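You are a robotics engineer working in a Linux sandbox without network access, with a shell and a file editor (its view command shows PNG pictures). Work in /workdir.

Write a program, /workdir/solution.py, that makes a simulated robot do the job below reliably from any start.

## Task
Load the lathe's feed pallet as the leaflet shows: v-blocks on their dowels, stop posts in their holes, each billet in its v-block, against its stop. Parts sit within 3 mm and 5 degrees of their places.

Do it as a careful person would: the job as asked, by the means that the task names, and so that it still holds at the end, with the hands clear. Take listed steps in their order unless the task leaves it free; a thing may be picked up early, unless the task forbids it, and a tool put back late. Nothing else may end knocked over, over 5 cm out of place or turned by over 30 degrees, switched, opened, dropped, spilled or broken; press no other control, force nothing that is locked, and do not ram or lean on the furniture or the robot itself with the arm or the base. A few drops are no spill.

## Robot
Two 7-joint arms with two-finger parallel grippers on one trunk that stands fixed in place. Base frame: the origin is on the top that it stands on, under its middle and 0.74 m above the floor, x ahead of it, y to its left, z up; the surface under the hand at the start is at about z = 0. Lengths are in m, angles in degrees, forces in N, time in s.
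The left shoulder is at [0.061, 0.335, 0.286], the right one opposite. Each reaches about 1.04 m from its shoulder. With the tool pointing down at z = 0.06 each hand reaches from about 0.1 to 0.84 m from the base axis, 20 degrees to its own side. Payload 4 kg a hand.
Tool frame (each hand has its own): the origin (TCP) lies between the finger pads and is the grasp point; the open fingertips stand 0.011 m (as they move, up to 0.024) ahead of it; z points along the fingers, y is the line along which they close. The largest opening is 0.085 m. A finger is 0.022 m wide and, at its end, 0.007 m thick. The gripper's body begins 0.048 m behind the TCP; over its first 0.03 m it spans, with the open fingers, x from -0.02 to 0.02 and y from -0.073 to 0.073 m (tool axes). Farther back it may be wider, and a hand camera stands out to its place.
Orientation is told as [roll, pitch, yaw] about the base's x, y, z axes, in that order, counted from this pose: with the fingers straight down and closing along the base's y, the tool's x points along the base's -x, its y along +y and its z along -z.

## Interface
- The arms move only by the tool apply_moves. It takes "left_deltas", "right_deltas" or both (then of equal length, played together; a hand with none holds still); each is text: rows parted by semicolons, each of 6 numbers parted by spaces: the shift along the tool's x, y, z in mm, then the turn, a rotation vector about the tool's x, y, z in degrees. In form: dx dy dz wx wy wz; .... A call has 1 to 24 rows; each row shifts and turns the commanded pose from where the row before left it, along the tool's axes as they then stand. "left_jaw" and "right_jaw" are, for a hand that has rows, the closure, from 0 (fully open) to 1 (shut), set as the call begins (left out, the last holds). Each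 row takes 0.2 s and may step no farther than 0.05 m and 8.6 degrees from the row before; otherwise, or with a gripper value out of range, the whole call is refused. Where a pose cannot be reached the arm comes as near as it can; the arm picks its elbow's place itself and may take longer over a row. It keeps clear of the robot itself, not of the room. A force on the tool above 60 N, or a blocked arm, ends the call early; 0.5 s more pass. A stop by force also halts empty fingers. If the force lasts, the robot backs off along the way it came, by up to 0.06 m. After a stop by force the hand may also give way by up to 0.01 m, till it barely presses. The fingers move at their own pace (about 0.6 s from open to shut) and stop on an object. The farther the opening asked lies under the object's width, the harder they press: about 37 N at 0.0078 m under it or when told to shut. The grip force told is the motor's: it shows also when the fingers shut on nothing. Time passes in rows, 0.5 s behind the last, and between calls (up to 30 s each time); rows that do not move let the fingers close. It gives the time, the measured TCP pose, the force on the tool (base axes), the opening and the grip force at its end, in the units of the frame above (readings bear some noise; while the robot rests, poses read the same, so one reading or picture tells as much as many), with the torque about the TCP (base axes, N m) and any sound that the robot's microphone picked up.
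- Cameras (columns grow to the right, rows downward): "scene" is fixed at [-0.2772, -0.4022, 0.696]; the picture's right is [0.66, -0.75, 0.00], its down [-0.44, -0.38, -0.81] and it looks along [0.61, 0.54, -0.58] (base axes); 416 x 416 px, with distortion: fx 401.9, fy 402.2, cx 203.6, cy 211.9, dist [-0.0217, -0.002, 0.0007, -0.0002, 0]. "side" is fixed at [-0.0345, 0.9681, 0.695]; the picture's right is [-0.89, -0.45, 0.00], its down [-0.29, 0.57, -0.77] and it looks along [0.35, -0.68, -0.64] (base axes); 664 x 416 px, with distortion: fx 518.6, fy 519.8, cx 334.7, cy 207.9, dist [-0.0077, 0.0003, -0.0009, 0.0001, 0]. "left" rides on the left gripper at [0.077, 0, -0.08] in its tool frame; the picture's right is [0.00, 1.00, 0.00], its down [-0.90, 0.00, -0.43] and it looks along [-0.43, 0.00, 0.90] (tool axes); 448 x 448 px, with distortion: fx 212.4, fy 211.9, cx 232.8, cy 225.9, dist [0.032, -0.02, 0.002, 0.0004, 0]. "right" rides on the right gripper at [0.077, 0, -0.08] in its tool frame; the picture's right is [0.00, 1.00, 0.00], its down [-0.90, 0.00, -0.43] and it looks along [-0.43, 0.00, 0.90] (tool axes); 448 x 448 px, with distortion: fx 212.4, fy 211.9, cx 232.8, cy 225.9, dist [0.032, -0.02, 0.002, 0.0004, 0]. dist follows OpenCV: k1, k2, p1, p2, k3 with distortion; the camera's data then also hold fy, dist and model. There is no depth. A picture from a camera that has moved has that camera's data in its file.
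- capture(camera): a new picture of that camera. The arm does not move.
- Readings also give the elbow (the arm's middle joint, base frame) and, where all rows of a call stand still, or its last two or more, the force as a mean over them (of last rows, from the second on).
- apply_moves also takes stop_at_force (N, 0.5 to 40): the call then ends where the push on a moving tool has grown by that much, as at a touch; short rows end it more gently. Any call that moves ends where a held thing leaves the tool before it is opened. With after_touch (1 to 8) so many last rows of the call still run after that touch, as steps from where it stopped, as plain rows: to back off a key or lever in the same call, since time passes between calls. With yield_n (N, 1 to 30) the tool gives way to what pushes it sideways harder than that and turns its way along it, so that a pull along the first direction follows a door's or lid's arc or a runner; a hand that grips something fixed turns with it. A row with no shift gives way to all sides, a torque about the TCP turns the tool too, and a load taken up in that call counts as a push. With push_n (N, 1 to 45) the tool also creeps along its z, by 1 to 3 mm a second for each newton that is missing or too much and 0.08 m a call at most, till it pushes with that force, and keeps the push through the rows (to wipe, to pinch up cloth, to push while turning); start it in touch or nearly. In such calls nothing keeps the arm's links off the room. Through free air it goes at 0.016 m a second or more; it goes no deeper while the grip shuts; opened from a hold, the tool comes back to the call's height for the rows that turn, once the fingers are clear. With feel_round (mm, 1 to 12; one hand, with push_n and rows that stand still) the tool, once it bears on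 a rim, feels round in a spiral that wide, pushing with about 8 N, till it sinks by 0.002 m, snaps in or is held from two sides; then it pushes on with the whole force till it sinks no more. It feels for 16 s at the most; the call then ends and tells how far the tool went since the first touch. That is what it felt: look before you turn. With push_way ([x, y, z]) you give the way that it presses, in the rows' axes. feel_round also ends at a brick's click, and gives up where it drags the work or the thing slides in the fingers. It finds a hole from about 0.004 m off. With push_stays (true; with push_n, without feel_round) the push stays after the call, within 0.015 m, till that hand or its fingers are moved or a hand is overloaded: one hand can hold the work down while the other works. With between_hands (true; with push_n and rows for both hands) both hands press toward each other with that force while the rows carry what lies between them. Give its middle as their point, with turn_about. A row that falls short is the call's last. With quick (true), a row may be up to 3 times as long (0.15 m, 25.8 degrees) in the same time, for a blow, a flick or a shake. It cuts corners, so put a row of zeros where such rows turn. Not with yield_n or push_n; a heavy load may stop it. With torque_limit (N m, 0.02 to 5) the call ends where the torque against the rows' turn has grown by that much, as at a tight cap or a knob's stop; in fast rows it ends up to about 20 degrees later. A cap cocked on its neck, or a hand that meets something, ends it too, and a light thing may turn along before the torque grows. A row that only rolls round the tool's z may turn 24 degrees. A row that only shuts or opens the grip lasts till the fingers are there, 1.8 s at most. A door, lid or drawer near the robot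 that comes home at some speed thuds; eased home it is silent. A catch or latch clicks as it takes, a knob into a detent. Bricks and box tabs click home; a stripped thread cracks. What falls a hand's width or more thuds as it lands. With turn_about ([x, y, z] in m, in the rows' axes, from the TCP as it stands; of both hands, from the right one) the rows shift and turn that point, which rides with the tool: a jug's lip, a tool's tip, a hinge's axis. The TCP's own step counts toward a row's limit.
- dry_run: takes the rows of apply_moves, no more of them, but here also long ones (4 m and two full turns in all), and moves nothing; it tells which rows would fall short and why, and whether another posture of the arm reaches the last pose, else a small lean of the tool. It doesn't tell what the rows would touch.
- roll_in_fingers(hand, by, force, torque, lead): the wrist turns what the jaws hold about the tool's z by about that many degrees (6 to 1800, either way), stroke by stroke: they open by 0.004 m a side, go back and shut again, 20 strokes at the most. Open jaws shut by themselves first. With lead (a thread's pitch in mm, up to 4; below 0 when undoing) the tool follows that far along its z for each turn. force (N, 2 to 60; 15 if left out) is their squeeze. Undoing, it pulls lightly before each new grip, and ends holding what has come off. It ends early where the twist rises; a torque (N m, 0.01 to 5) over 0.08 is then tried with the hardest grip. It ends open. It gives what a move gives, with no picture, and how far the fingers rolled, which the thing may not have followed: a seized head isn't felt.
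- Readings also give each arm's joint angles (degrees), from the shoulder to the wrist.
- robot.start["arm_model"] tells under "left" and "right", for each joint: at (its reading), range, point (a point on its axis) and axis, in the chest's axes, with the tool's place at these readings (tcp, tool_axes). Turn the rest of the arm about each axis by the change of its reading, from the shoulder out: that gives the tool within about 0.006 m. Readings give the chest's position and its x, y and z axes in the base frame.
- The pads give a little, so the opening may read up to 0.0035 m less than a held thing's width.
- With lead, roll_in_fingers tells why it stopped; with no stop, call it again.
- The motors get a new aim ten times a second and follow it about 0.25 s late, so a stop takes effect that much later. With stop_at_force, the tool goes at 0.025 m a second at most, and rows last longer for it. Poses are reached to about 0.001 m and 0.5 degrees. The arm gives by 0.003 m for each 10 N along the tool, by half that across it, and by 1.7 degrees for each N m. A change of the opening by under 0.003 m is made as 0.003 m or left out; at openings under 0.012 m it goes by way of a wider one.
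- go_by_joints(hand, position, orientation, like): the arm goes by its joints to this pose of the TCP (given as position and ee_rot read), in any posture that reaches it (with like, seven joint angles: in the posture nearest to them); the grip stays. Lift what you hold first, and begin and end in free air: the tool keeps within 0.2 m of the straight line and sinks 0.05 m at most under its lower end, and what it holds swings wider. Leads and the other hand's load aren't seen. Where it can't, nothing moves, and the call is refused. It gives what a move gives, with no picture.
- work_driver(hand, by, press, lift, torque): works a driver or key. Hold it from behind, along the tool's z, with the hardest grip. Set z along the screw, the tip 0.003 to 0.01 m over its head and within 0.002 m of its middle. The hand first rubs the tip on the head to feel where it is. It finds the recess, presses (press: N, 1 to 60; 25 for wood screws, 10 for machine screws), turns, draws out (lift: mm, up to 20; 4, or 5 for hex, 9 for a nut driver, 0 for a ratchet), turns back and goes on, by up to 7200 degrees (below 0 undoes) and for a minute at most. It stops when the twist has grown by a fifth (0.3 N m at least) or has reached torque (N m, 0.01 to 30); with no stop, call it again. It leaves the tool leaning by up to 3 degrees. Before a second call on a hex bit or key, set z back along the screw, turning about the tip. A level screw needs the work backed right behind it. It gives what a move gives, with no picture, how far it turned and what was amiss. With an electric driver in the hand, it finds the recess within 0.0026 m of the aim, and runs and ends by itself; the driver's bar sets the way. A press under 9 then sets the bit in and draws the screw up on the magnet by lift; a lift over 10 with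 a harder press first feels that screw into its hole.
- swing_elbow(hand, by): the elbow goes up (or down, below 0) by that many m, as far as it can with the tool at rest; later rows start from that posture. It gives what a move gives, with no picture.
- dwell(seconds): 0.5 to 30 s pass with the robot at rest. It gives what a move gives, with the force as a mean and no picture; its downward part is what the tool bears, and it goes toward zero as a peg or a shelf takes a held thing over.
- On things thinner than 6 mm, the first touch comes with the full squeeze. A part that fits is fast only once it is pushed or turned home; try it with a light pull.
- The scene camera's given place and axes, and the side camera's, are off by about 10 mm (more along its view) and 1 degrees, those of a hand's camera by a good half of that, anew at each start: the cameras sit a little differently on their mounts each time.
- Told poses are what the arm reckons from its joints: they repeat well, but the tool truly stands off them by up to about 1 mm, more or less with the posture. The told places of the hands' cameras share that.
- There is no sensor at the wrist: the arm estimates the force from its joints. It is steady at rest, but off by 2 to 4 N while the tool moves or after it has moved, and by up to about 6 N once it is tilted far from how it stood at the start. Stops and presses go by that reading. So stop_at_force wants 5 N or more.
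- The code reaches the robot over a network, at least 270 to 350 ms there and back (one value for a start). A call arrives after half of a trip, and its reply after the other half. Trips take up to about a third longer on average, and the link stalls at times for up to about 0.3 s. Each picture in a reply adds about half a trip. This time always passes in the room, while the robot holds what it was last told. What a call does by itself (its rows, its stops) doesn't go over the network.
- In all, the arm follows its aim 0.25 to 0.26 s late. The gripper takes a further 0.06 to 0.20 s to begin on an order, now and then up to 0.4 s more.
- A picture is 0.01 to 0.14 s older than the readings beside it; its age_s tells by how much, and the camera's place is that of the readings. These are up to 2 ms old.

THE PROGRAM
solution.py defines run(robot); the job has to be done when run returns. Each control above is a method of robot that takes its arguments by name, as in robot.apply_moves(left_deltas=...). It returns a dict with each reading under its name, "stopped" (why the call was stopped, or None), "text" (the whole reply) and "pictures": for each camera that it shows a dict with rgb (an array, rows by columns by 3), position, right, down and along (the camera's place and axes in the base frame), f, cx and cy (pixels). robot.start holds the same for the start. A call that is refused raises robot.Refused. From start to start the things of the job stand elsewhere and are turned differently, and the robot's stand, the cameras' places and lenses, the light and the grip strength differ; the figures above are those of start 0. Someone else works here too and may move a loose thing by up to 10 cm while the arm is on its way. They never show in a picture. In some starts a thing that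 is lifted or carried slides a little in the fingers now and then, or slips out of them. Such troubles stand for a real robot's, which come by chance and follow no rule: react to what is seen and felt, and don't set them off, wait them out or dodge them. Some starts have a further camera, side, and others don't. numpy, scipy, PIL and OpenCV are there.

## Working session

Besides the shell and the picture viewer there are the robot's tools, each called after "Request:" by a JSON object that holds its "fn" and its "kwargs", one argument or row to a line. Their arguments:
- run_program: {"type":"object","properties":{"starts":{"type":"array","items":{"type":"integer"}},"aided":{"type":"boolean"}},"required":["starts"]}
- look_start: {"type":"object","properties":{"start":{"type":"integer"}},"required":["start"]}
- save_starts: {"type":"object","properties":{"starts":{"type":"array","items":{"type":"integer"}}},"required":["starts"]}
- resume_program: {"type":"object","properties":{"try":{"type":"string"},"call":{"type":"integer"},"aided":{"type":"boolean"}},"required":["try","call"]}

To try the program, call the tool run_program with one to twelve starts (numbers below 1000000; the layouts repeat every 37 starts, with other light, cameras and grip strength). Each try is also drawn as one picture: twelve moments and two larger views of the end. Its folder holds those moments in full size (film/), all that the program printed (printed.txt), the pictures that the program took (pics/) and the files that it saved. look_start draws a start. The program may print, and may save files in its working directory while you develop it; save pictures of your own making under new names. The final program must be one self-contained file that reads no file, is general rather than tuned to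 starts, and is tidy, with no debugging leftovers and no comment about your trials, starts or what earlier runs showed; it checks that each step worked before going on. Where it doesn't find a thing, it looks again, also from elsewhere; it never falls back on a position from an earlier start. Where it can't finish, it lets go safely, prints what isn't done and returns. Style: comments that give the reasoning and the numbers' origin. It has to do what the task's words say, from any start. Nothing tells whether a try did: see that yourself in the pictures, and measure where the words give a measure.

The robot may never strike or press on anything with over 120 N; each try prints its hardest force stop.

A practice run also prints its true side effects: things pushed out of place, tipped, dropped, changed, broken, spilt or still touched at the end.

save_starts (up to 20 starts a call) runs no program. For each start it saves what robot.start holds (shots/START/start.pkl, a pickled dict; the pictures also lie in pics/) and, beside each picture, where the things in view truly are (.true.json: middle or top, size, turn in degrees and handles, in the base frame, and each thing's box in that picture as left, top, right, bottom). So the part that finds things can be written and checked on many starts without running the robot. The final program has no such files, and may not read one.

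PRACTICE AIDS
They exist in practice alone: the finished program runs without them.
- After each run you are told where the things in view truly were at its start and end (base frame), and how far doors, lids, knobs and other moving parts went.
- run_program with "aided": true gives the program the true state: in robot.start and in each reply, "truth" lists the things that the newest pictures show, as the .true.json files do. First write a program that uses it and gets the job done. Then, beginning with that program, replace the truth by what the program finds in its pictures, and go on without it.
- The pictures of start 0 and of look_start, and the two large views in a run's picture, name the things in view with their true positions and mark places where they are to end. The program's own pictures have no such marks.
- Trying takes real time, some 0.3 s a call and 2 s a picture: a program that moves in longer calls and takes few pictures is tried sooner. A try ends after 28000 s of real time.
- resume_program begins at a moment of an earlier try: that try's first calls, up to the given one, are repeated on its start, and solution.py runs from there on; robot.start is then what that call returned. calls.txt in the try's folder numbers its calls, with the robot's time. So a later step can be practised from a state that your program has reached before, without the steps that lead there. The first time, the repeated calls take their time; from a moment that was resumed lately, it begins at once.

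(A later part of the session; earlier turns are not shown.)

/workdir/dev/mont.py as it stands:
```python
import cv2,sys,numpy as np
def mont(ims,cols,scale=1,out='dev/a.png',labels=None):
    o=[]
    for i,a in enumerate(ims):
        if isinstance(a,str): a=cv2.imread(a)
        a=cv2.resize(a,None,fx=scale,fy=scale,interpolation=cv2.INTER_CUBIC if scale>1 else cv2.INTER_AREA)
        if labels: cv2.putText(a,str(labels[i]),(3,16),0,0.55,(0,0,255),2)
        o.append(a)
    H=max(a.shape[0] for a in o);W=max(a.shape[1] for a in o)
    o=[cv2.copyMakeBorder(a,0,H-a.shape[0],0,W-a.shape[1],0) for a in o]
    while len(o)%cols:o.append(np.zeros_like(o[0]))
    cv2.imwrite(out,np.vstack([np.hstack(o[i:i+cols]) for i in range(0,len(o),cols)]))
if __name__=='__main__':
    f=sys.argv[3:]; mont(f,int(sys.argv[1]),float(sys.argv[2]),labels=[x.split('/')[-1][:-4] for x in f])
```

View /workdir/dev/b.png

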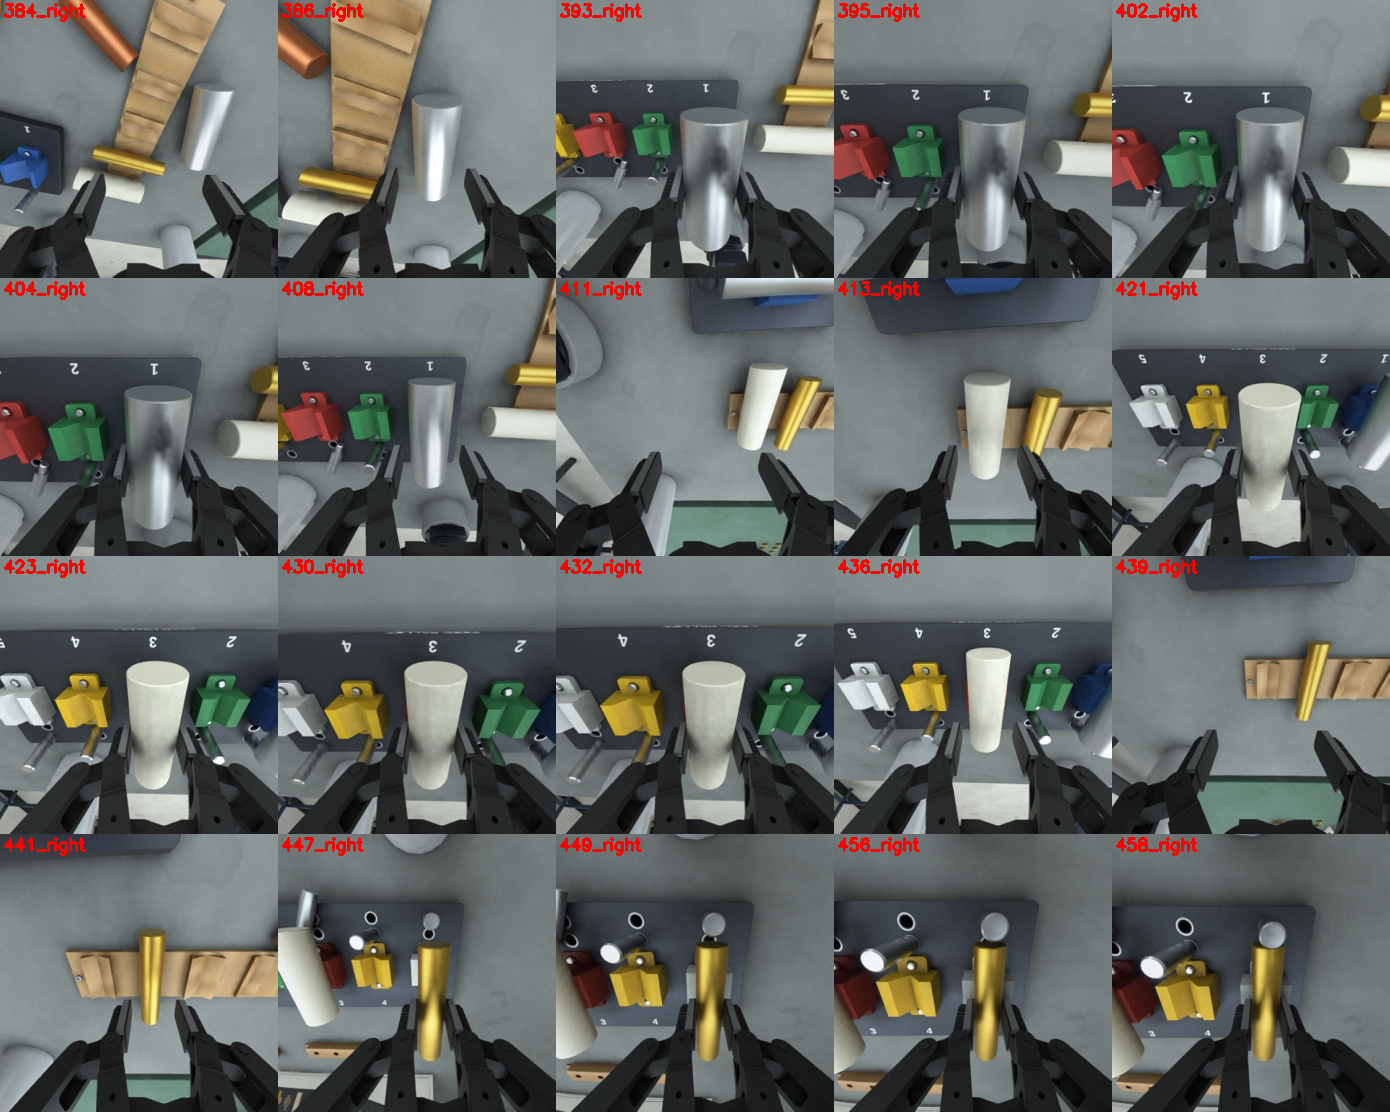

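View /workdir/dev/a.png

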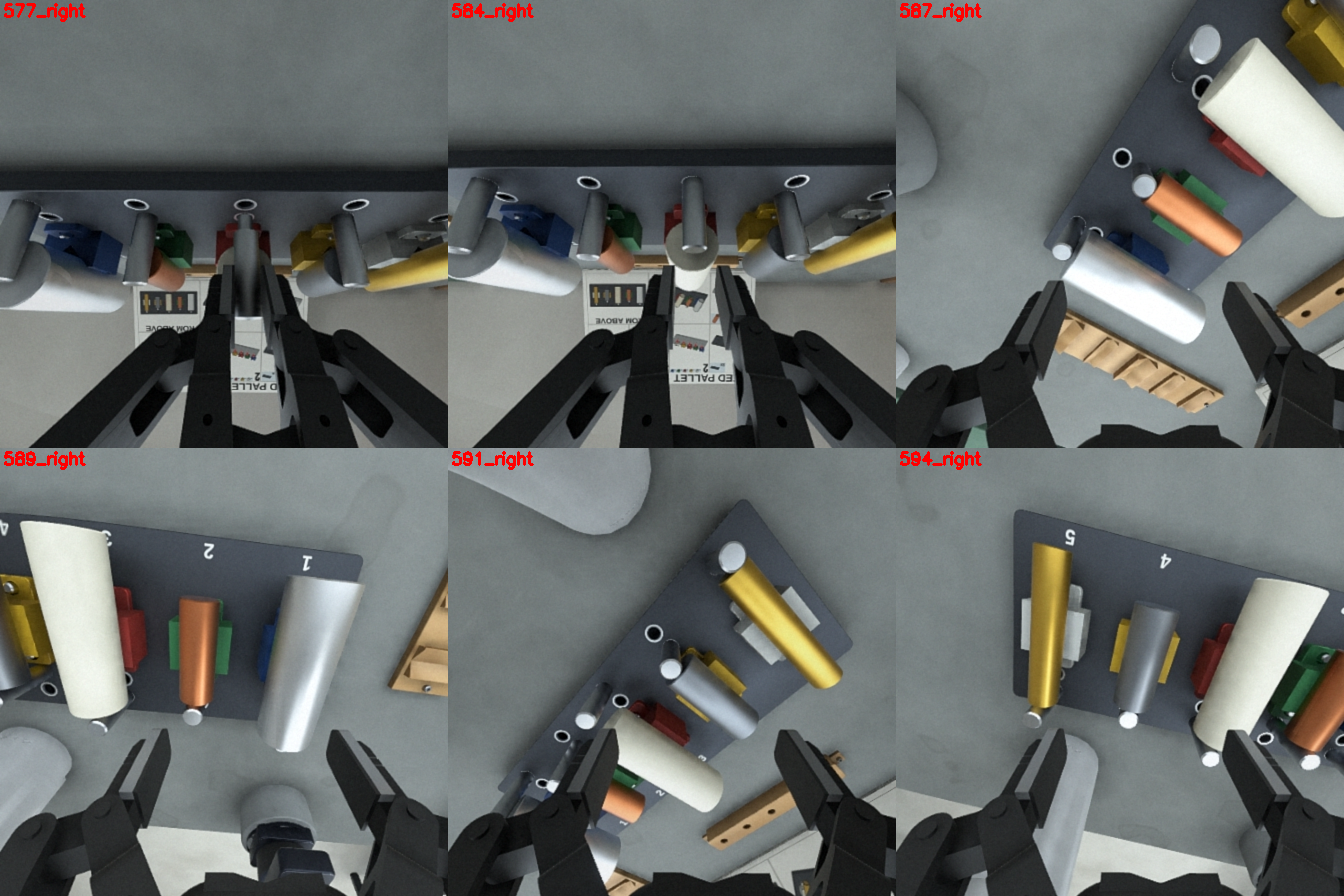

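```bash
cd /workdir && P=runs/047_start1103/pics; L=$(ls $P | grep png | awk -F_ '$1>=290 && $1<384'); echo $L; python dev/mont.py 6 0.55 $(for f in $(echo "$L" | tail -30); do echo $P/$f; done); cp dev/a.png dev/b.png; python dev/mont.py 6 0.55 $(for n in 512 515 517 520 522 524 527 529 531 534 536 543 549 552 554 558 560 562 565 567 575 577 584; do echo $P/${n}_right.png; done)
```

```text
291_right.png 294_right.png 296_right.png 303_right.png 305_right.png 313_right.png 316_right.png 319_right.png 325_right.png 327_right.png 335_right.png 340_right.png 342_right.png 348_right.png 350_right.png 360_right.png 363_right.png 365_right.png 377_right.png 381_right.png
```

View /workdir/dev/b.png

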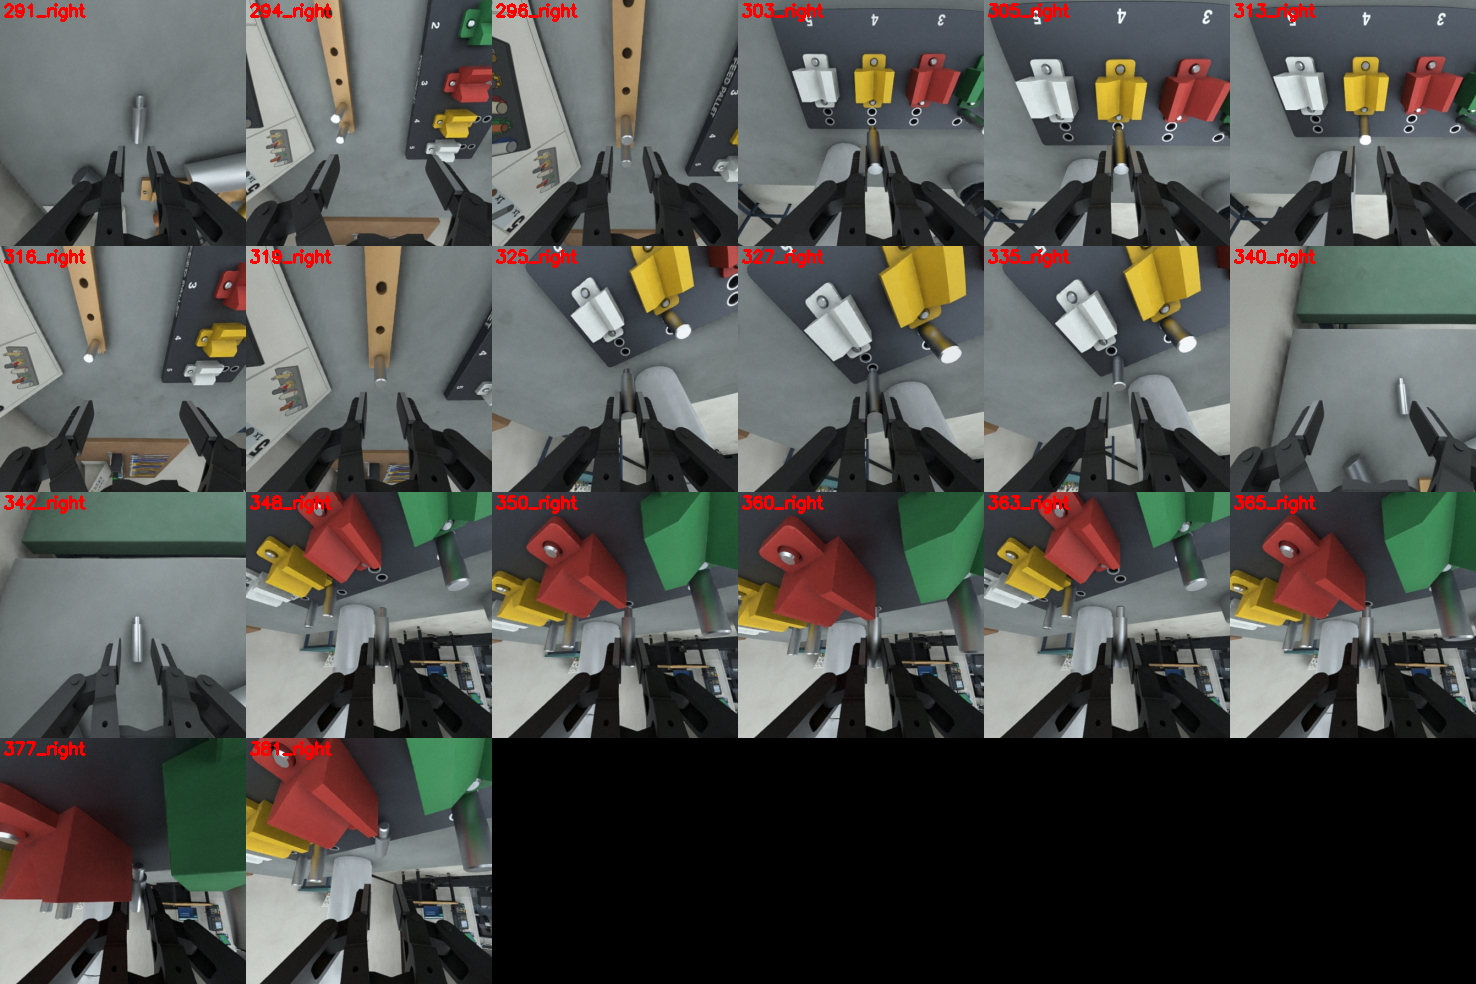

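View /workdir/dev/a.png

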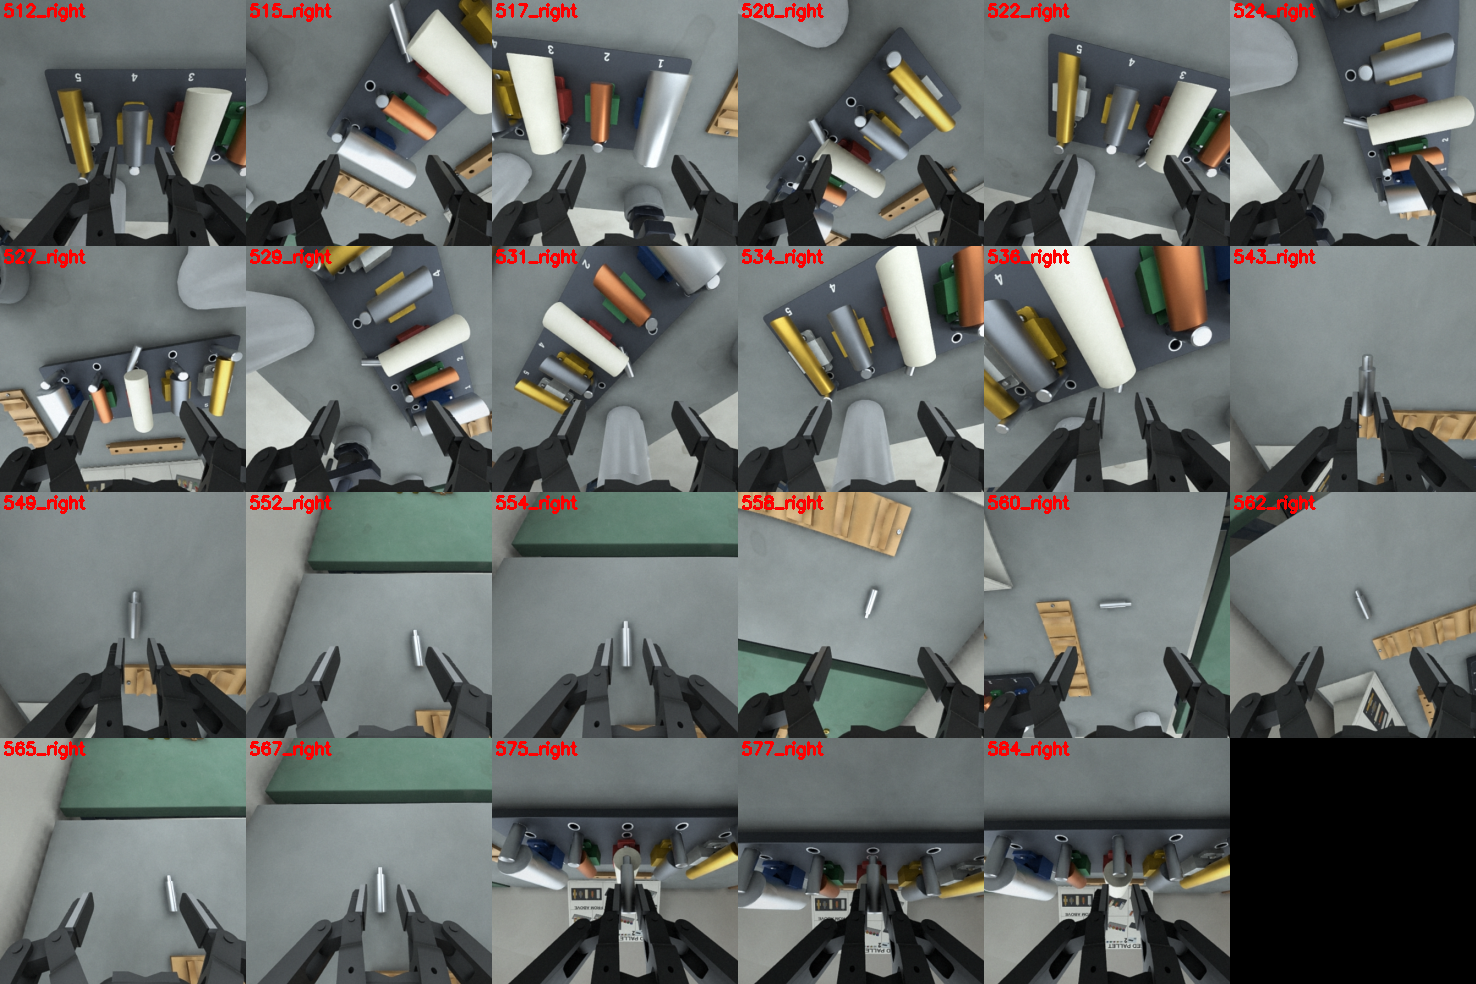

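```bash
cd /workdir; sed -n 1,195p dev/parts/h_scene.py; grep -n "def best_views" -A14 dev/parts/*.py; sed -n 1,108p dev/parts/f2_parts.py; ls dev/*.py; cat dev/sub.py
```

```text
# ----------------------------------------------------------------- the scene

SURE = 0.5      # a support well over the 0.3 that stray edges give by chance
ANY_WAY = (0.004, 0.004, 0.005, 8, 8, 10)       # the doubt about a part that has fallen


def fitting_doubt(part, views):
    """A single view cannot tell the height: a shiny part's highlights look like its edges from farther off."""
    doubt = ANY_WAY if part.fallen else part.doubt
    return doubt if len(views) > 1 else np.minimum(doubt, (1, 1, 0.001, 3, 3, 90))


class Scene:
    """Where everything is, as far as the pictures have shown it."""

    def __init__(self):
        self.pallet = Thing("pallet", "pallet", pallet_shape(), [(np.eye(4), (0, 180))])
        self.rack = Thing("post rack", "wood", full_rack_shape(), [(np.eye(4), (0,))])
        self.parts = make_parts()
        self.bench = None                               # its top, as an area
        self.fixtures = list(ROBOT)
        self.backdrop = []                              # fixtures that hide no part

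    def sights(self, *without):
        """What may hide a thing, or be mistaken for it."""
        return self.fixtures + [(thing.shape, thing.pose) for thing in (self.pallet, *self.parts)
                                if thing.pose is not None and thing not in without]

    def obstacles(self, *without):
        return self.backdrop + self.sights(*without)

    def beside_wall(self, side):
        return clearance(SHOULDER[side][None], [(WALL, self.rack.pose)], 1) < UPPER_ARM

    def parking(self, side):
        """Where an idle hand waits: out on its own side, as far as the wall allows."""
        for bearing in (60, 30, 0, -15):
            T = from_polar(side, (0.34, MIRROR[side] * bearing, 0.40, 0, 0, 180))
            if clearance(np.vstack([hand_points(T, OPEN), link_points(side, T)]), self.backdrop, 0.1) > 0.075:
                break
        return T

    def barriers(self, side, *without):
        """All that an arm has to keep clear of."""
        return self.obstacles(*without) + arm_body(OTHER[side], self.parking(OTHER[side]))

    def seat(self, part):
        return self.pallet.pose @ part.place

    def set_pallet(self, pose):
        for part in self.parts:
            if part.done:
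                part.pose = pose @ inv(self.pallet.pose) @ part.pose
        self.pallet.pose = pose

    def find_fixtures(self, views):
        """Pallet and rack, roughly: until the cameras are calibrated, each is fitted to one view."""
        area = (shift(0.35, 0, 0), 0.65, 0.75)          # all that is within reach
        for thing in (self.pallet, self.rack):
            if thing.pose is None:
                doubt = (0.006, 0.006, 0.008, 0.5, 0.5, 2)
                pose = search(thing, views, area, self.sights(), thing.rests, doubt, rough=True)[1]
                if pose is None:
                    return False
                thing.pose = shift(*pose[:2, 3], 0) @ turn(heading(pose[:3, 0]) * Z)
            area = (thing.pose, 0.5, 0.5)               # farther off stand the racks of other benches
        if carry(inv(self.rack.pose), self.pallet.pose[:3, 3])[0] > 0:      # the pallet lies before the rack
            self.rack.pose = self.rack.pose @ turn(180 * Z)
        self.furnish([self.rack.pose @ shift(0.065, y, 0) for y in (-0.11, 0.12)])
        return True

    def furnish(self, leaflets):
        frame = self.rack.pose
        self.bench = (frame @ BENCH_TOP[0], *BENCH_TOP[1:])
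        self.fixtures = ROBOT + [(RACK, frame)] + [(LEAFLET, pose) for pose in leaflets]
        self.backdrop = [(WALL, frame), (BILLET_RACK, frame)]

    def refine_fixtures(self, views):
        """The rack with its posts, and the leaflet, which stands some 0.09 behind it."""
        near = best_views(views, self.rack.shape, self.rack.pose, (), 4)
        frame = self.rack.pose = fit_pose(near, self.rack.shape, self.rack.pose, (0.006, 0.006, 0, 0, 0, 2))[0]
        for post, y in zip([part for part in self.parts if isinstance(part, Post)], RACK_HOLES):
            post.pose = frame @ shift(0, y, RACK_TOP)
        near = best_views(views, LEAFLET, frame @ shift(0.09, 0.05, 0), (), 6, 0)
        pose, support = max((fit_pose(near, LEAFLET, frame @ shift(0.09, y, 0), (0.015, 0.02, 0, 0, 0, 2), axes=frame)
                             for y in np.arange(-0.15, 0.16, 0.05)), key=lambda fit: fit[1])
        self.furnish([pose] if support > SURE else [T for shape, T in self.fixtures if shape is LEAFLET])

    def possible(self, part, pose, slack=0.007):
        """Whether a part so placed keeps out of the bench and the pallet, within the error of far views."""
        middle = carry(pose, part.shape.middle)
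        room = min(middle[2], clearance(middle[None], [(self.pallet.shape, self.pallet.pose)]))
        return room > min(part.shape.high - part.shape.low) / 2 - slack

    def lodged(self, part, pose):
        """Whether a fallen part could lie so: not in anything, and borne all round its middle.

        Only a post's spigot can be in something, in a hole; that holds it even where it leans.
        """
        pose = part.normal(pose)
        points = carry(pose, part.shape.skin)
        room = np.min([points[:, 2], *(shape.distance(carry(inv(T), points)) for shape, T in self.obstacles(part))], 0)
        spigot = (part.shape.skin[:, 2] < 0) & isinstance(part, Post) & (pose[2, 2] > 0.9)
        borne = points[room < max(room.min(), 0) + 0.004] - carry(pose, part.shape.middle)
        steady = (borne @ circle(1, 0).T).max(0).min() > -0.001 or (room[spigot] < -0.004).any()
        sunk = min(room[~spigot].min(), points[:, 2].min()) < -0.005
        return steady and within(self.bench, points.mean(0), -0.02) and not sunk and room.min() < 0.008

    def find(self, part, views, area):
        """Search an area for a part.  One that has fallen may lie any way up, and on other things."""
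        def sift(pose, support):
            if not part.fallen:
                return support > part.faint and self.possible(part, pose)
            if self.lodged(part, pose):
                return True
            # The racks' shapes are known only roughly, so what two views show plainly is believed anyway.
            return (support > part.plain and self.possible(part, pose)
                    and len(best_views(views, part.shape, pose, others, 2)) == len(views[:2]))

        rests, others = part.rests[:1], self.sights(part)
        if part.fallen:
            levels = (0, PLATE_TOP, PLATE_TOP + GROOVE + 0.003)     # on the bench, on the pallet, in a v-block
            rests = [(raised(rest, level), yaws) for level in levels for rest, yaws in part.rests]
            others = self.sights(part, self.pallet)
        for kind in part.maps:
            pose = search(part, views, area, others, rests + part.stands, fitting_doubt(part, views), sift, by=kind)[1]
            if pose is None:
                continue
            part.pose = part.normal(raised(pose, max(0, -carry(pose, part.shape.corners)[:, 2].min())))
            # A fallen part may be leaning, so its support is judged only after measuring.
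            if (not part.fallen or len(views) < 2
                    or self.measure(part, best_views(views, part.shape, pose, others, 3, 0)) > part.faint):
                return True
            part.pose = None
        return False

    def find_all(self, views):
        """Search anew for the loose blocks and billets, those with the most telling colours first."""
        loose = [part for part in self.parts if not (part.done or part.held or isinstance(part, Post))]
        for part in loose:
            if part.pose is not None:
                self.lose(part)
        for part in sorted(loose, key=lambda part: list(COLOURS).index(part.colour)):
            self.find(part, views, self.bench)

    def measure(self, part, views):
        """Measure a loose part; returns the support.  In doubt, also try it higher, lower, leaning and reversed."""
        best = self.refit(part, views, fitting_doubt(part, views))
        for _ in range(2 if part.fallen or best < 0.6 else 0):
            pivot, start = shift(carry(part.pose, part.shape.middle)), part.pose
            level = [axis for axis in start[:3, :3].T if abs(axis[2]) < 0.6]
            changes = [shift(0.012 * Z), shift(-0.012 * Z), turn(180 * Z), turn(180 * level[0])]
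            for change in changes + [turn(tilt * axis) for axis in level for tilt in (-22, 22)]:
                pose, support = fit_pose(views, part.shape, pivot @ change @ inv(pivot) @ start, ANY_WAY,
                                         self.sights(part))
                if support > best + 0.03 and self.lodged(part, pose):
                    part.pose, best = part.normal(pose), support
            if part.pose is start:
                break
        return best

    def refit(self, part, views, doubt):
        """Measure a part again where it is thought to be.  Returns the support."""
        pose, support = fit_pose(views, part.shape, part.pose, doubt, self.sights(part))
        if not self.possible(part, pose, 0.003):
            return 0
        if support > part.faint:
            part.pose = part.normal(pose)
        return support

    def lose(self, part):
        part.last_seen, part.last_rest = carry(part.pose, part.shape.middle), part.pose
        part.pose, part.done = None, False

    def tell_apart(self, billet, diameter):
        """In bright light aluminium and nylon look alike; the diameter that the fingers felt tells which it is."""
        for other in self.parts:
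            if (isinstance(other, Billet) and not other.done and other.length == billet.length
                    and abs(other.diameter - diameter) < 0.001):
                billet.pose, other.pose = other.pose, billet.pose
                return True
        return False

    def showing(self, part, view):
        """The support that a view gives to a part within 15 mm of where it is thought to be."""
        fits = [fit_pose([view], part.shape, part.pose, doubt, self.sights(part))
                for doubt in (fitting_doubt(part, [view]), ANY_WAY)]
        return max(support * (part.offset(pose)[0] < 0.015) for pose, support in fits)

    def check(self, part, view):
        """Whether a loose part is still there.  If not, it is searched for: it may have been moved by 0.1.

        A billet that was moved along its axis still fits its old place fairly well, so the places are compared.
        """
        start, support = part.pose, self.showing(part, view)
dev/parts/f1_search.py:156:def best_views(views, shape, pose, others, count, least=0.2):
dev/parts/f1_search.py-157-    """The views that show most of a thing, and largest."""
dev/parts/f1_search.py-158-    points = carry(pose, shape.probes)
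dev/parts/f1_search.py-159-    worth = [v.sees(points, others).mean() ** 3 / norm(v.eye[:3, 3] - pose[:3, 3]) for v in views]
dev/parts/f1_search.py-160-    return [views[k] for k in np.argsort(worth)[::-1][:count] if worth[k] > least]
dev/parts/f1_search.py-161-
dev/parts/f1_search.py-162-
dev/parts/f1_search.py-163-def search(thing, views, area, others, rests, doubt, sift=lambda pose, support: True, rough=False, by=ColourMap):
dev/parts/f1_search.py-164-    """Where a thing most likely is, by a kind of map and by its edges together: (score, pose or None).
dev/parts/f1_search.py-165-
dev/parts/f1_search.py-166-    rests are the ways it may lie, each with the turns that its footprint cannot tell apart.
dev/parts/f1_search.py-167-    The score is the edges' support times the map's match.  Rough views, from cameras not yet calibrated,
dev/parts/f1_search.py-168-    disagree by up to 20 mm: the edges of only one are fitted, and the map is read where they agree.
dev/parts/f1_search.py-169-    """
dev/parts/f1_search.py-170-    best = (by.least, None)
# ------------------------------------------------------- the parts and places

class Thing:
    """Something that is looked for: its shape, its colour and where it is."""

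    def __init__(self, name, colour, shape, rests):
        self.name, self.colour, self.shape = name, colour, shape
        self.rests = rests      # how it may lie on the bench, the usual way first; see search()
        self.pose = None        # in the base frame; None while it is not known
        self.fallen = False     # it may lie any way up, and on other things


class Part(Thing):
    """A thing that goes onto the pallet."""

    step = 0            # of the leaflet
    depth = 0.010       # how far past the centre of a hold the fingertips go
    lead = 0.0          # how far over its seat it first meets the pallet
    doubt = ()          # how far off a found pose may be, along and about the base's axes
    holds = ()          # (centre, closing direction, width, cost)
    tugs = ()           # holds by which it can only be drawn along the bench
    spins = ()          # turns that leave it looking the same
    faint = 0.5         # the least support with which it shows where it is expected
    plain = 0.55        # and with which it is believed to lie where nothing is known to bear it
    maps = [ColourMap]  # how it is looked for, in turn
    stands = []         # rests at fixed heights, in which it may also be found

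    def __init__(self, name, colour, shape, rests, station, y, z):
        super().__init__(name, colour, shape, rests)
        self.station = station
        self.place = shift(PITCH * (station - 2), y, PLATE_TOP + z)     # on the pallet
        self.held = self.done = False
        self.last_seen = None       # a point near which to look when the pose is lost
        self.last_rest = None       # the pose that it was taken from, or lost from
        self.tries = 0
        self.failures = []          # (side, tool pose) of grips that did not work

    def lying(self, vector):
        """Turned by a rotation vector and set on the bench."""
        return shift(0, 0, -carry(turn(vector), self.shape.corners)[:, 2].min()) @ turn(vector)

    def normal(self, pose):
        """The same pose, told in the way that the holds expect."""
        return pose

    def offset(self, seat):
        """How far it is from a seat: distance and angle."""
        angle = min(apart(self.pose, seat @ spin)[1] for spin in self.spins)
        return norm(carry(self.pose, self.shape.middle) - carry(seat, self.shape.middle)), angle


class Block(Part):
    step, lead, doubt = 1, DOWEL_TOP - PLATE_TOP, (0.004, 0.004, 0.001, 0, 0, 12)
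    spins = (np.eye(4), turn(180 * Z))
    # By its sides; by the ends of its body, in the middle or at one cheek; by its lugs.
    holds = ((GROOVE * Z, X, 0.048, 0), (0.018 * Z, Y, 0.040, 2), ((0.016, 0, 0.023), Y, 0.040, 5),
             ((-0.016, 0, 0.023), Y, 0.040, 5), (0.005 * Z, Y, 0.074, 8))

    def __init__(self, station, colour, height):
        super().__init__(f"{colour} v-block", colour, block_shape(height), [], station, BLOCK_Y, 0)
        half, whole = range(0, 180, 60), range(0, 360, 60)
        self.rests = [(np.eye(4), half), (self.lying(90 * Y), whole),
                      (self.lying(180 * Y), half), (self.lying(126 * X), whole)]


class Round(Part):
    """A part that is round about its z."""

    def normal(self, pose):
        return pose @ turn(heading(-pose[2, :2]) * Z) if abs(pose[2, 2]) < 0.8 else pose     # x points down

    def offset(self, seat):
        cosine = max(self.pose[:3, 2] @ (seat @ spin)[:3, 2] for spin in self.spins)
        return super().offset(seat)[0], np.degrees(np.arccos(np.clip(cosine, -1, 1)))

    def end_holds(self):
        """Lying against something, it can only be taken by its ends, with the fingers set off to the free side."""
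        length = self.shape.high[2] - self.shape.low[2]
        return [(self.shape.middle + off * Y, Z, length, 3 + abs(off) / 0.004)
                for off in (0, 0.005, -0.005, 0.008, -0.008) if length < 0.082]


class Post(Round):
    step, lead, doubt = 2, SPIGOT, (0.003, 0.003, 0.001, 1, 1, 0)
    faint = 0.38        # it mirrors the rack and the bench
    plain = 0.75        # it is so small that the edges of other things can look much like it
    maps = [OutlineMap]
    # Dropped, it often lands upright: in a hole or on the bench (12 to 19 mm up), or on the rack or the pallet.
    stands = [(shift(height * Z), (0,)) for height in (0.016, 0.030)]
    spins = [turn(a * Z) for a in range(0, 360, 30)]

    def __init__(self, station, hole):
        super().__init__(f"stop post {station + 1}", "steel", post_shape(), [], station, hole, 0)
        self.rests = [(self.lying(90 * Y), (0, 180))]
        # Upright, by its upper half from any side; lying, wherever there is room.
        self.holds = [(height * Z, turn(a * Z)[:3, 0], 2 * POST_RADIUS, cost)
                      for a in range(0, 180, 30) for height, cost in ((0.039, 0), (0.028, 1))]
        self.holds += [(height * Z, Y, 2 * POST_RADIUS, 3) for height in (0.047, 0.016, 0.005)] + self.end_holds()

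    def normal(self, pose):
        """A fallen post that seems nearly upright, or nearly flat on the bench, is quite so."""
        middle, axis = carry(pose, self.shape.middle), pose[:3, 2]
        if self.fallen and axis[2] > 0.975:
            return shift(middle - self.shape.middle)
        if self.fallen and abs(axis[2]) < 0.15 and middle[2] < POST_RADIUS + 0.0045:
            return shift(*middle[:2], POST_RADIUS) @ turn(heading(axis) * Z) @ turn(90 * Y) @ shift(-self.shape.middle)
        return super().normal(pose)

dev/ba.py
dev/base.py
dev/brief.py
dev/cam.py
dev/check.py
dev/data.py
dev/gaps.py
dev/inject.py
dev/kin0.py
dev/lib.py
dev/mkcal.py
dev/mont.py
dev/old_job.py
dev/old_view.py
dev/pics.py
dev/rec.py
dev/replay.py
dev/stub.py
dev/sub.py
dev/survey_collector.py
dev/t_a.py
dev/t_begin.py
dev/t_body.py
dev/t_cand.py
dev/t_droop.py
dev/t_fallen.py
dev/t_find.py
dev/t_fit.py
dev/t_fit2.py
dev/t_fix.py
dev/t_fixt.py
dev/t_holes.py
dev/t_hunt.py
dev/t_hunt2.py
dev/t_hunt3.py
dev/t_inhand.py
dev/t_insp.py
dev/t_insp2.py
dev/t_lodge.py
dev/t_meas.py
dev/t_meas0.py
dev/t_model.py
dev/t_plan.py
dev/t_plan2.py
dev/t_ring.py
dev/t_scene.py
dev/t_shove.py
dev/t_vis.py
dev/tab.py
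dev/x.py
dev/x2.py
dev/x_capture.py
def sub(p,pairs):
    p='/workdir/dev/parts/'+p if '/' not in p else p; s=open(p).read()
    for a,b in pairs:
        if isinstance(a,tuple): i=s.index(a[0]); j=s.index(a[1],i); s=s[:i]+b+s[j:]
        else:
            assert a in s,a; s=s.replace(a,b)
    open(p,'w').write(s)
```

```bash
cd /workdir && cat dev/replay.py; echo ------; cat dev/t_insp2.py; echo -----; cat dev/t_ring.py; echo ----; cat dev/lib.py | head -60; cat dev/stub.py; ls runs/047_start1103 ; grep -n "def look" -A12 dev/parts/e_arm.py; grep -n "def settle" -A32 dev/parts/e_arm.py
```

```text
# replay.py RUN...: run the run's own program on its recorded replies, with the present overlay, to get snapshots
import sys,os,pickle,glob,cv2
for run in sys.argv[1:]:
    d='/workdir/runs/'+run; C=pickle.load(open(d+'/calls.pkl','rb'))
    src=open(d+'/solution.py').read().split('# ---- DEV OVERLAY')[0]+open('/workdir/dev/stub.py').read()
    fs=iter(sorted((f for f in glob.glob(d+'/pics/*.png') if '/000_' not in f),key=lambda f:int(f.split('/')[-1].split('_')[0])))
    class Robot:
        class Refused(Exception): pass
        start=pickle.load(open('/workdir/shots/%d/start.pkl'%(int(run.split('start')[1])%37),'rb')); i=0
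        def __getattr__(s,n):
            def f(**k):
                m,_,r=C[s.i]; s.i+=1; assert m==n,(s.i,m,n)
                if n=='capture': r['pictures'][k['camera']]['rgb']=cv2.imread(next(fs))[...,::-1]
                if s.i>int(os.environ.get('UPTO',9999)): raise RuntimeError
                return r
            return f
    os.makedirs('/tmp/rp/'+run,exist_ok=True); os.chdir('/tmp/rp/'+run); G={'__name__':'x'}; exec(compile(src,'s','exec'),G); G['TRIES']=3; G['run'](Robot())
    os.system(f'cp state.pkl {d}/state.pkl; wc -l log.txt {d}/log.txt | head -2; diff log.txt {d}/log.txt | wc -l')
------
exec(open('/workdir/dev/rec.py').read())
for run in sorted(glob.glob('/workdir/runs/028_*')+glob.glob('/workdir/runs/032_*')):
    R=Run(run.split('/')[-1]); ins=[int(l.split()[0]) for l in R.log if l.endswith('INSPECT')]
    if not ins: continue
    sn=[s for s in snaps(R,'seated') if s['call']>ins[0]]
    calls=sorted({s['call'] for s in sn})[:2]
    for c in calls:
        caps=[i for i in R.caps if i<=c][-2:]; V=[R.view(i) for i in caps]
        s0=[s for s in sn if s['call']==c][0]
        S,_=restore(s0); st=(0,1) if c==calls[0] else (2,3,4)
        for k,p in enumerate(S.parts):
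            if isinstance(p,Billet) and p.station in st:
                out=[]
                for v in V:
                    S,_=restore(s0)
                    vis=v.sees(carry(p.pose,p.shape.probes),S.sights(p)).mean()
                    S.check_pallet(v); ok=S.seated(p,[v]); g,sup=S.stop_gap(p,[v],0)
                    d=carry(inv(S.seat(p)),v.eye[:3,3])
                    out.append('%5.1f sup %.2f vis %.2f eye(ax %4.0f side %4.0f up %3.0f) %s'%(g*1e3,sup,vis,d[2]*1e3,d[1]*1e3,-d[0]*1e3,'  ' if ok else 'NO'))
                print(run[-4:],p.name[:5],' | '.join(out),flush=True)
-----
# ring support on recorded 'seated' snaps of posts, against truth where there is one
import os; os.environ['OMP_NUM_THREADS']=os.environ['OPENBLAS_NUM_THREADS']='1'
exec(open('/workdir/dev/rec.py').read()); cv2.setNumThreads(1)
def one(run):
    out=[]
    try: R=Run(run.split('/')[-1]); sn=snaps(R,'seated')
    except Exception as e: return out
    for s in sn:
        S,p=restore(s)
        if not isinstance(p,Post) or p.pose is None: continue
        v=R.view(R.cap(s['call'])); seat=S.seat(p)
        r=S.ring_shows(p,[v]); c=carry(seat,p.shape.middle)
        ts=[t for t in (v.truth or []) if t['name']=='stop post']
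        there=None if v.truth is None else bool(min([norm(t['centre']-c) for t in ts],default=1)<.005)
        line=[l for l in R.log if l.startswith('%d '%s['call']) and 'SEATED' in l and p.name in l]
        out.append((run[-12:],s['call'],p.name,round(float(r),2),there,line[0].split(' ',2)[2][:12] if line else ''))
    return out
if __name__=='__main__':
    from multiprocessing import Pool
    runs=sorted(sum([glob.glob('/workdir/runs/'+p) for p in sys.argv[1:]],[]))
    with Pool(2) as P: A=sum(P.map(one,runs,1),[])
    print(len(A)); 
    good=[a[3] for a in A if a[4] or (a[4] is None and a[5].startswith('SEATED'))]
    print('post there: pct',np.percentile(good,(50,90,99,100)))
    for a in A:
        if a[4] is False or a[3]>.55 or a[5].startswith('NOT'): print(*a)
----
import glob,pickle,sys,json,time
sys.path.insert(0,'/workdir/dev')
from mont import mont
for _f in sorted(glob.glob('/workdir/dev/parts/*.py')): exec(compile(open(_f).read(),_f,'exec'))
def draw(view,items,sc=3,crop=True,others=(),pad=14):
    im=cv2.resize(view.rgb[...,::-1].clip(0,255).astype(np.uint8),None,fx=sc,fy=sc,interpolation=cv2.INTER_CUBIC); alls=[]
    for shape,T in items:
        eye=carry(inv(T),view.eye[:3,3]); e=shape.outline(eye)[:,:3] if len(shape.edges) else shape.skin
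        e=e[~shape.hides(eye,e,-0.0005)]; p=carry(T,e)
        if len(shape.edges): p=p[view.sees(p,others)]
        uv=view.project(p); alls.append(uv)
        for u,v in (uv+.5)*sc-.5:
            if abs(u)<9999 and abs(v)<9999: cv2.circle(im,(int(round(u)),int(round(v))),1,(255,0,255),-1)
    if crop:
        uv=np.vstack(alls)
        if len(uv):
            a=np.clip(uv.min(0)-pad,0,440).astype(int)*sc; b=np.clip(uv.max(0)+pad,8,448).astype(int)*sc; im=im[a[1]:b[1],a[0]:b[0]]
    return im
def truth(s):
    T={}
    for f in glob.glob(f'/workdir/shots/{s}/pics/*.true.json'):
        for t in json.load(open(f))['things']: T[(t['name'],tuple(t['centre']))]=t
    return list(T.values())
def tpose(t):
    c=np.array(t['centre']); n=t['name']
    if 'billet' in n: return shift(c)@turn(t['yaw']*Z)@turn(90*Y)
    if 'post' in n: return shift(c[0],c[1],t['foot_top_z'][0]+SPIGOT)
    return shift(c[0],c[1],t['foot_top_z'][0])@turn(t['yaw']*Z)


# ---- DEV OVERLAY
import pickle, traceback, sys, time as _time
class Rec:
    def __init__(s, r):
        s.r = r; s.start = r.start; s.Refused = r.Refused; s.calls = []; s.truth = r.start.get('truth'); s.time = 0; s.known = {}
    def __getattr__(s, n):
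        def f(**k):
            rep = getattr(s.r, n)(**k)
            s.calls.append((n, k, {a: ({c: {x: y for x, y in p.items() if x != 'rgb'} for c, p in b.items()} if a == 'pictures' and b else b) for a, b in rep.items()}))
            if rep.get('truth'): s.truth = rep['truth']
            s.time = rep.get('time', s.time)
            if rep.get('stopped') and 'as much as was asked' not in rep['stopped']: say('STOP', rep['stopped'][:300])
            snd = [l for l in (rep.get('text') or '').split('\n') if 'sound' in l.lower() or 'heard' in l.lower()]
            if snd: say('SOUND', snd[0][:150])
            return rep
        return f
def f3(v, k=1000): return '(' + ' '.join('%.1f' % (x * k) for x in v) + ')'
def say(*a): print('%d %.0fs' % (len(REC.calls), REC.time), *a, file=LOGF, flush=True)
def terr(th, pose):
    ts = [t for t in REC.truth or [] if th.name[:6] in t['name']]
    if pose is None or not ts: return ''
    c = carry(pose, th.shape.middle); t = min(ts, key=lambda t: norm(np.array(t['centre']) - c))
    return 'err' + f3(c - np.array(t['centre'])) + ' tilt %s' % t.get('tilt')
def hook(cls, name, after=None, before=None):
    old = getattr(cls, name)
    def new(self, *a, **k):
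        st = before(self, *a, **k) if before else None
        r = old(self, *a, **k)
        if after: after(self, r, st, *a, **k)
        return r
    setattr(cls, name, new)
_fp = fit_pose; LAST = []
def fit_pose(*a, **k):
    r = _fp(*a, **k); LAST.append(r); del LAST[:-4]; return r
_fm = fit_mount
def fit_mount(*a, **k):
    r = _fm(*a, **k); say('mount %.2f' % r[2], f3(twist(inv(CAMERA) @ r[0])[:3])); STATE['mounts'].append(r[0]); return r
_se = search
def search(th, *a, **k):
    r = _se(th, *a, **k); say('search', th.name, '%.2f' % r[0], 'None' if r[1] is None else f3(carry(r[1], th.shape.middle)) + ' up' + f3(r[1][2, :3], 1), terr(th, r[1])); return r
def moved(th, a, b): return 'moved' + f3(carry(b, th.shape.middle) - carry(a, th.shape.middle)) + '%.1fdeg' % apart(a, b)[1]
hook(Scene, 'refit', lambda s, r, st, p, *a: say('refit', p.name, '%.2f' % r, moved(p, st, LAST[-1][0]), terr(p, LAST[-1][0])), lambda s, p, *a: p.pose)
hook(Scene, 'check_pallet', lambda s, r, st, *a: say('pallet %.2f' % LAST[-1][1], moved(s.pallet, st, LAST[-1][0]), terr(s.pallet, s.pallet.pose)), lambda s, *a: s.pallet.pose)
hook(Job, 'measure_load', lambda s, r, st, arm, v: say('inhand', arm.load.name, '%.2f/%.2f' % (LAST[-2][1], LAST[-1][1]), moved(arm.load, st, arm.grip), terr(arm.load, v.hand @ arm.grip), 'gap %.1f' % (arm.gap * 1e3)), lambda s, arm, v: arm.grip)
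hook(Job, 'plan', lambda s, r, st, p, *a: say('plan', p.name, '%.2f' % r[0], *((r[1], to_polar(r[1], r[2]).round(2).tolist(), r[3:]) if r[0] < np.inf else ())))
hook(Scene, 'seated', lambda s, r, st, p, v: say('SEATED' if r else 'NOT SEATED', p.name, '%.1fmm %.1fdeg' % (p.offset(s.seat(p))[0] * 1e3, p.offset(s.seat(p))[1])))
hook(Scene, 'stop_gap', lambda s, r, st, p, v, g: say('stopgap', p.name, 'guess %.1f seen %.1f sup %.2f' % (g * 1e3, r[0] * 1e3, r[1]), terr(p, LAST[-1][0])))
hook(Scene, 'check', lambda s, r, st, p, v: r or say('GONE', p.name))
hook(Arm, 'feel_in', lambda s, r, st: say('FEEL', f3(s.pose[:3, 3] - st[:3, 3]), REC.calls[-1][2]['text'][:0], s.stopped), lambda s: s.pose)
def _true(s, r, st, arm, v):
    ts = [t for t in REC.truth or [] if arm.load.name[:6] in t['name']]
    if ts:
        c = carry(v.hand @ arm.grip0, arm.load.shape.middle); t = min(ts, key=lambda t: norm(t['centre'] - c)); d = t['centre'] - c
        if norm(d) > .002: say('TRUESLIDE', arm.load.name, 'world', f3(d), 'tool', f3(d @ v.hand[:3, :3]), 'tilt', t['tilt'], 'foot/top', t['foot_top_z'])
hook(Job, 'measure_load', _true)
hook(Job, 'take', lambda s, r, st, *a: setattr(s.working, 'grip0', s.working.grip.copy()))
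hook(Arm, 'fingers', lambda s, r, st, g: g == 0 and say('shut gap %.1f' % (s.gap * 1e3), 'F', f3(REC.calls[-1][2][s.side + '_ft_force'], 1), REC.calls[-1][2].get(s.side + '_grasp_force')))
def _line(s, r, st, goal, *a, **k):
    if k.get('stop_at_force'): say('guarded', 'free' if r else 'touch', 'off', f3(s.pose[:3, 3] - goal[:3, 3]), '%.1fdeg' % apart(s.pose, goal)[1], 'F', f3(REC.calls[-1][2][s.side + '_ft_force'], 1))
hook(Arm, 'line', _line)
hook(Job, 'inspect', None, lambda s: say('INSPECT'))
hook(Job, 'hunt', None, lambda s, p: say('HUNT', p.name))
hook(Job, 'drag', None, lambda s, p, w: say('DRAG', p.name, f3(w)))
hook(Job, 'tug', lambda s, r, st, a, w: say('TUGGED', st.name, terr(st, st.pose)), lambda s, a, w: (say('TUG', a.load.name, f3(w)), a.load)[1])
hook(Job, 'set_aside', None, lambda s, a: say('ASIDE', a.load.name))
_ti = Trouble.__init__
def _trouble(s, *a): Exception.__init__(s, *a); say('TROUBLE', *a)
Trouble.__init__ = _trouble
def snap(job, tag, part):
    S = job.scene
    STATE['snaps'].append(dict(call=len(REC.calls), tag=tag, part=S.parts.index(part), pallet=S.pallet.pose, rack=S.rack.pose, leaflets=[T for s, T in S.fixtures if s is LEAFLET],
        parts=[(p.pose, p.done, p.held, list(p.failures)) for p in S.parts], side=job.working.side, grip=job.working.grip, grip0=getattr(job.working, 'grip0', None), width=job.working.width))
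_ji = Job.__init__
def _jinit(s, r): _ji(s, r); globals()['JOB'] = s
Job.__init__ = _jinit
hook(Job, 'measure_load', None, lambda s, arm, v: snap(s, 'inhand', arm.load))
hook(Job, 'plan', None, lambda s, p, *a: snap(s, 'plan', p))
hook(Job, 'hunt', None, lambda s, p: snap(s, 'hunt', p))
hook(Scene, 'seated', None, lambda s, p, v: snap(JOB, 'seated', p))
hook(Scene, 'refit', None, lambda s, p, *a: snap(JOB, 'refit', p))
_run = run; STATE = {'mounts': [], 'snaps': []}
def run(robot):
    global REC, LOGF
    REC = Rec(robot); LOGF = open('log.txt', 'w'); t0 = _time.process_time()
    try: _run(REC)
    except Exception: traceback.print_exc(file=sys.stdout); traceback.print_exc(file=LOGF)
    say('cpu %.0f' % (_time.process_time() - t0))
    pickle.dump(REC.calls, open('calls.pkl', 'wb')); pickle.dump(STATE, open('state.pkl', 'wb'))
calls.txt
film
film.png
pics
printed.txt
solution.py
204:    def look(self):
205-        return View(self.robot.capture(camera=self.side)["pictures"][self.side], self.gap, self.camera)
206-
207-
174:    def settle(self, height):
175-        """Press gently on down to a height, giving way sideways, so that a taper can lead the load in."""
176-        self.aim = self.pose
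177-        self.line(shift(0, 0, height - self.pose[2, 3]) @ self.pose, 0.0015, yield_n=2, stop_at_force=10)
178-        self.aim = self.pose
179-
180-    def feel_in(self):
181-        """Feel round for a hole while pressing straight down."""
182-        self.follow([self.aim] * 2, push_n=8, feel_round=6, push_way=(-self.pose[2, :3]).tolist())
183-        self.aim = self.pose
184-
185-    def holding(self):
186-        return self.gap > self.width - 0.005 and "left the" not in (self.stopped or "")
187-
188-    def swing(self, goal):
189-        """Go by the joints, into the posture that posture() describes."""
190-        orientation = Rotation.from_matrix((goal @ DOWN)[:3, :3]).as_euler("xyz", degrees=True)
191-        self.note(self.robot.go_by_joints(hand=self.side, position=goal[:3, 3].tolist(),
192-                                          orientation=orientation.tolist(),
193-                                          like=posture(self.side, goal)[0].tolist()))
194-        self.aim = self.pose
195-
196-    def raise_elbow(self):
197-        """Put the elbow back on top, if it has swung aside by more than some 15 degrees."""
198-        drop = posture(self.side, self.pose)[1][2] - self.elbow[2]
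199-        if drop > 0.01:
200-            with suppress(self.robot.Refused):
201-                self.note(self.robot.swing_elbow(hand=self.side, by=float(drop)))
202-                self.aim = self.pose
203-
204-    def look(self):
205-        return View(self.robot.capture(camera=self.side)["pictures"][self.side], self.gap, self.camera)
206-
```

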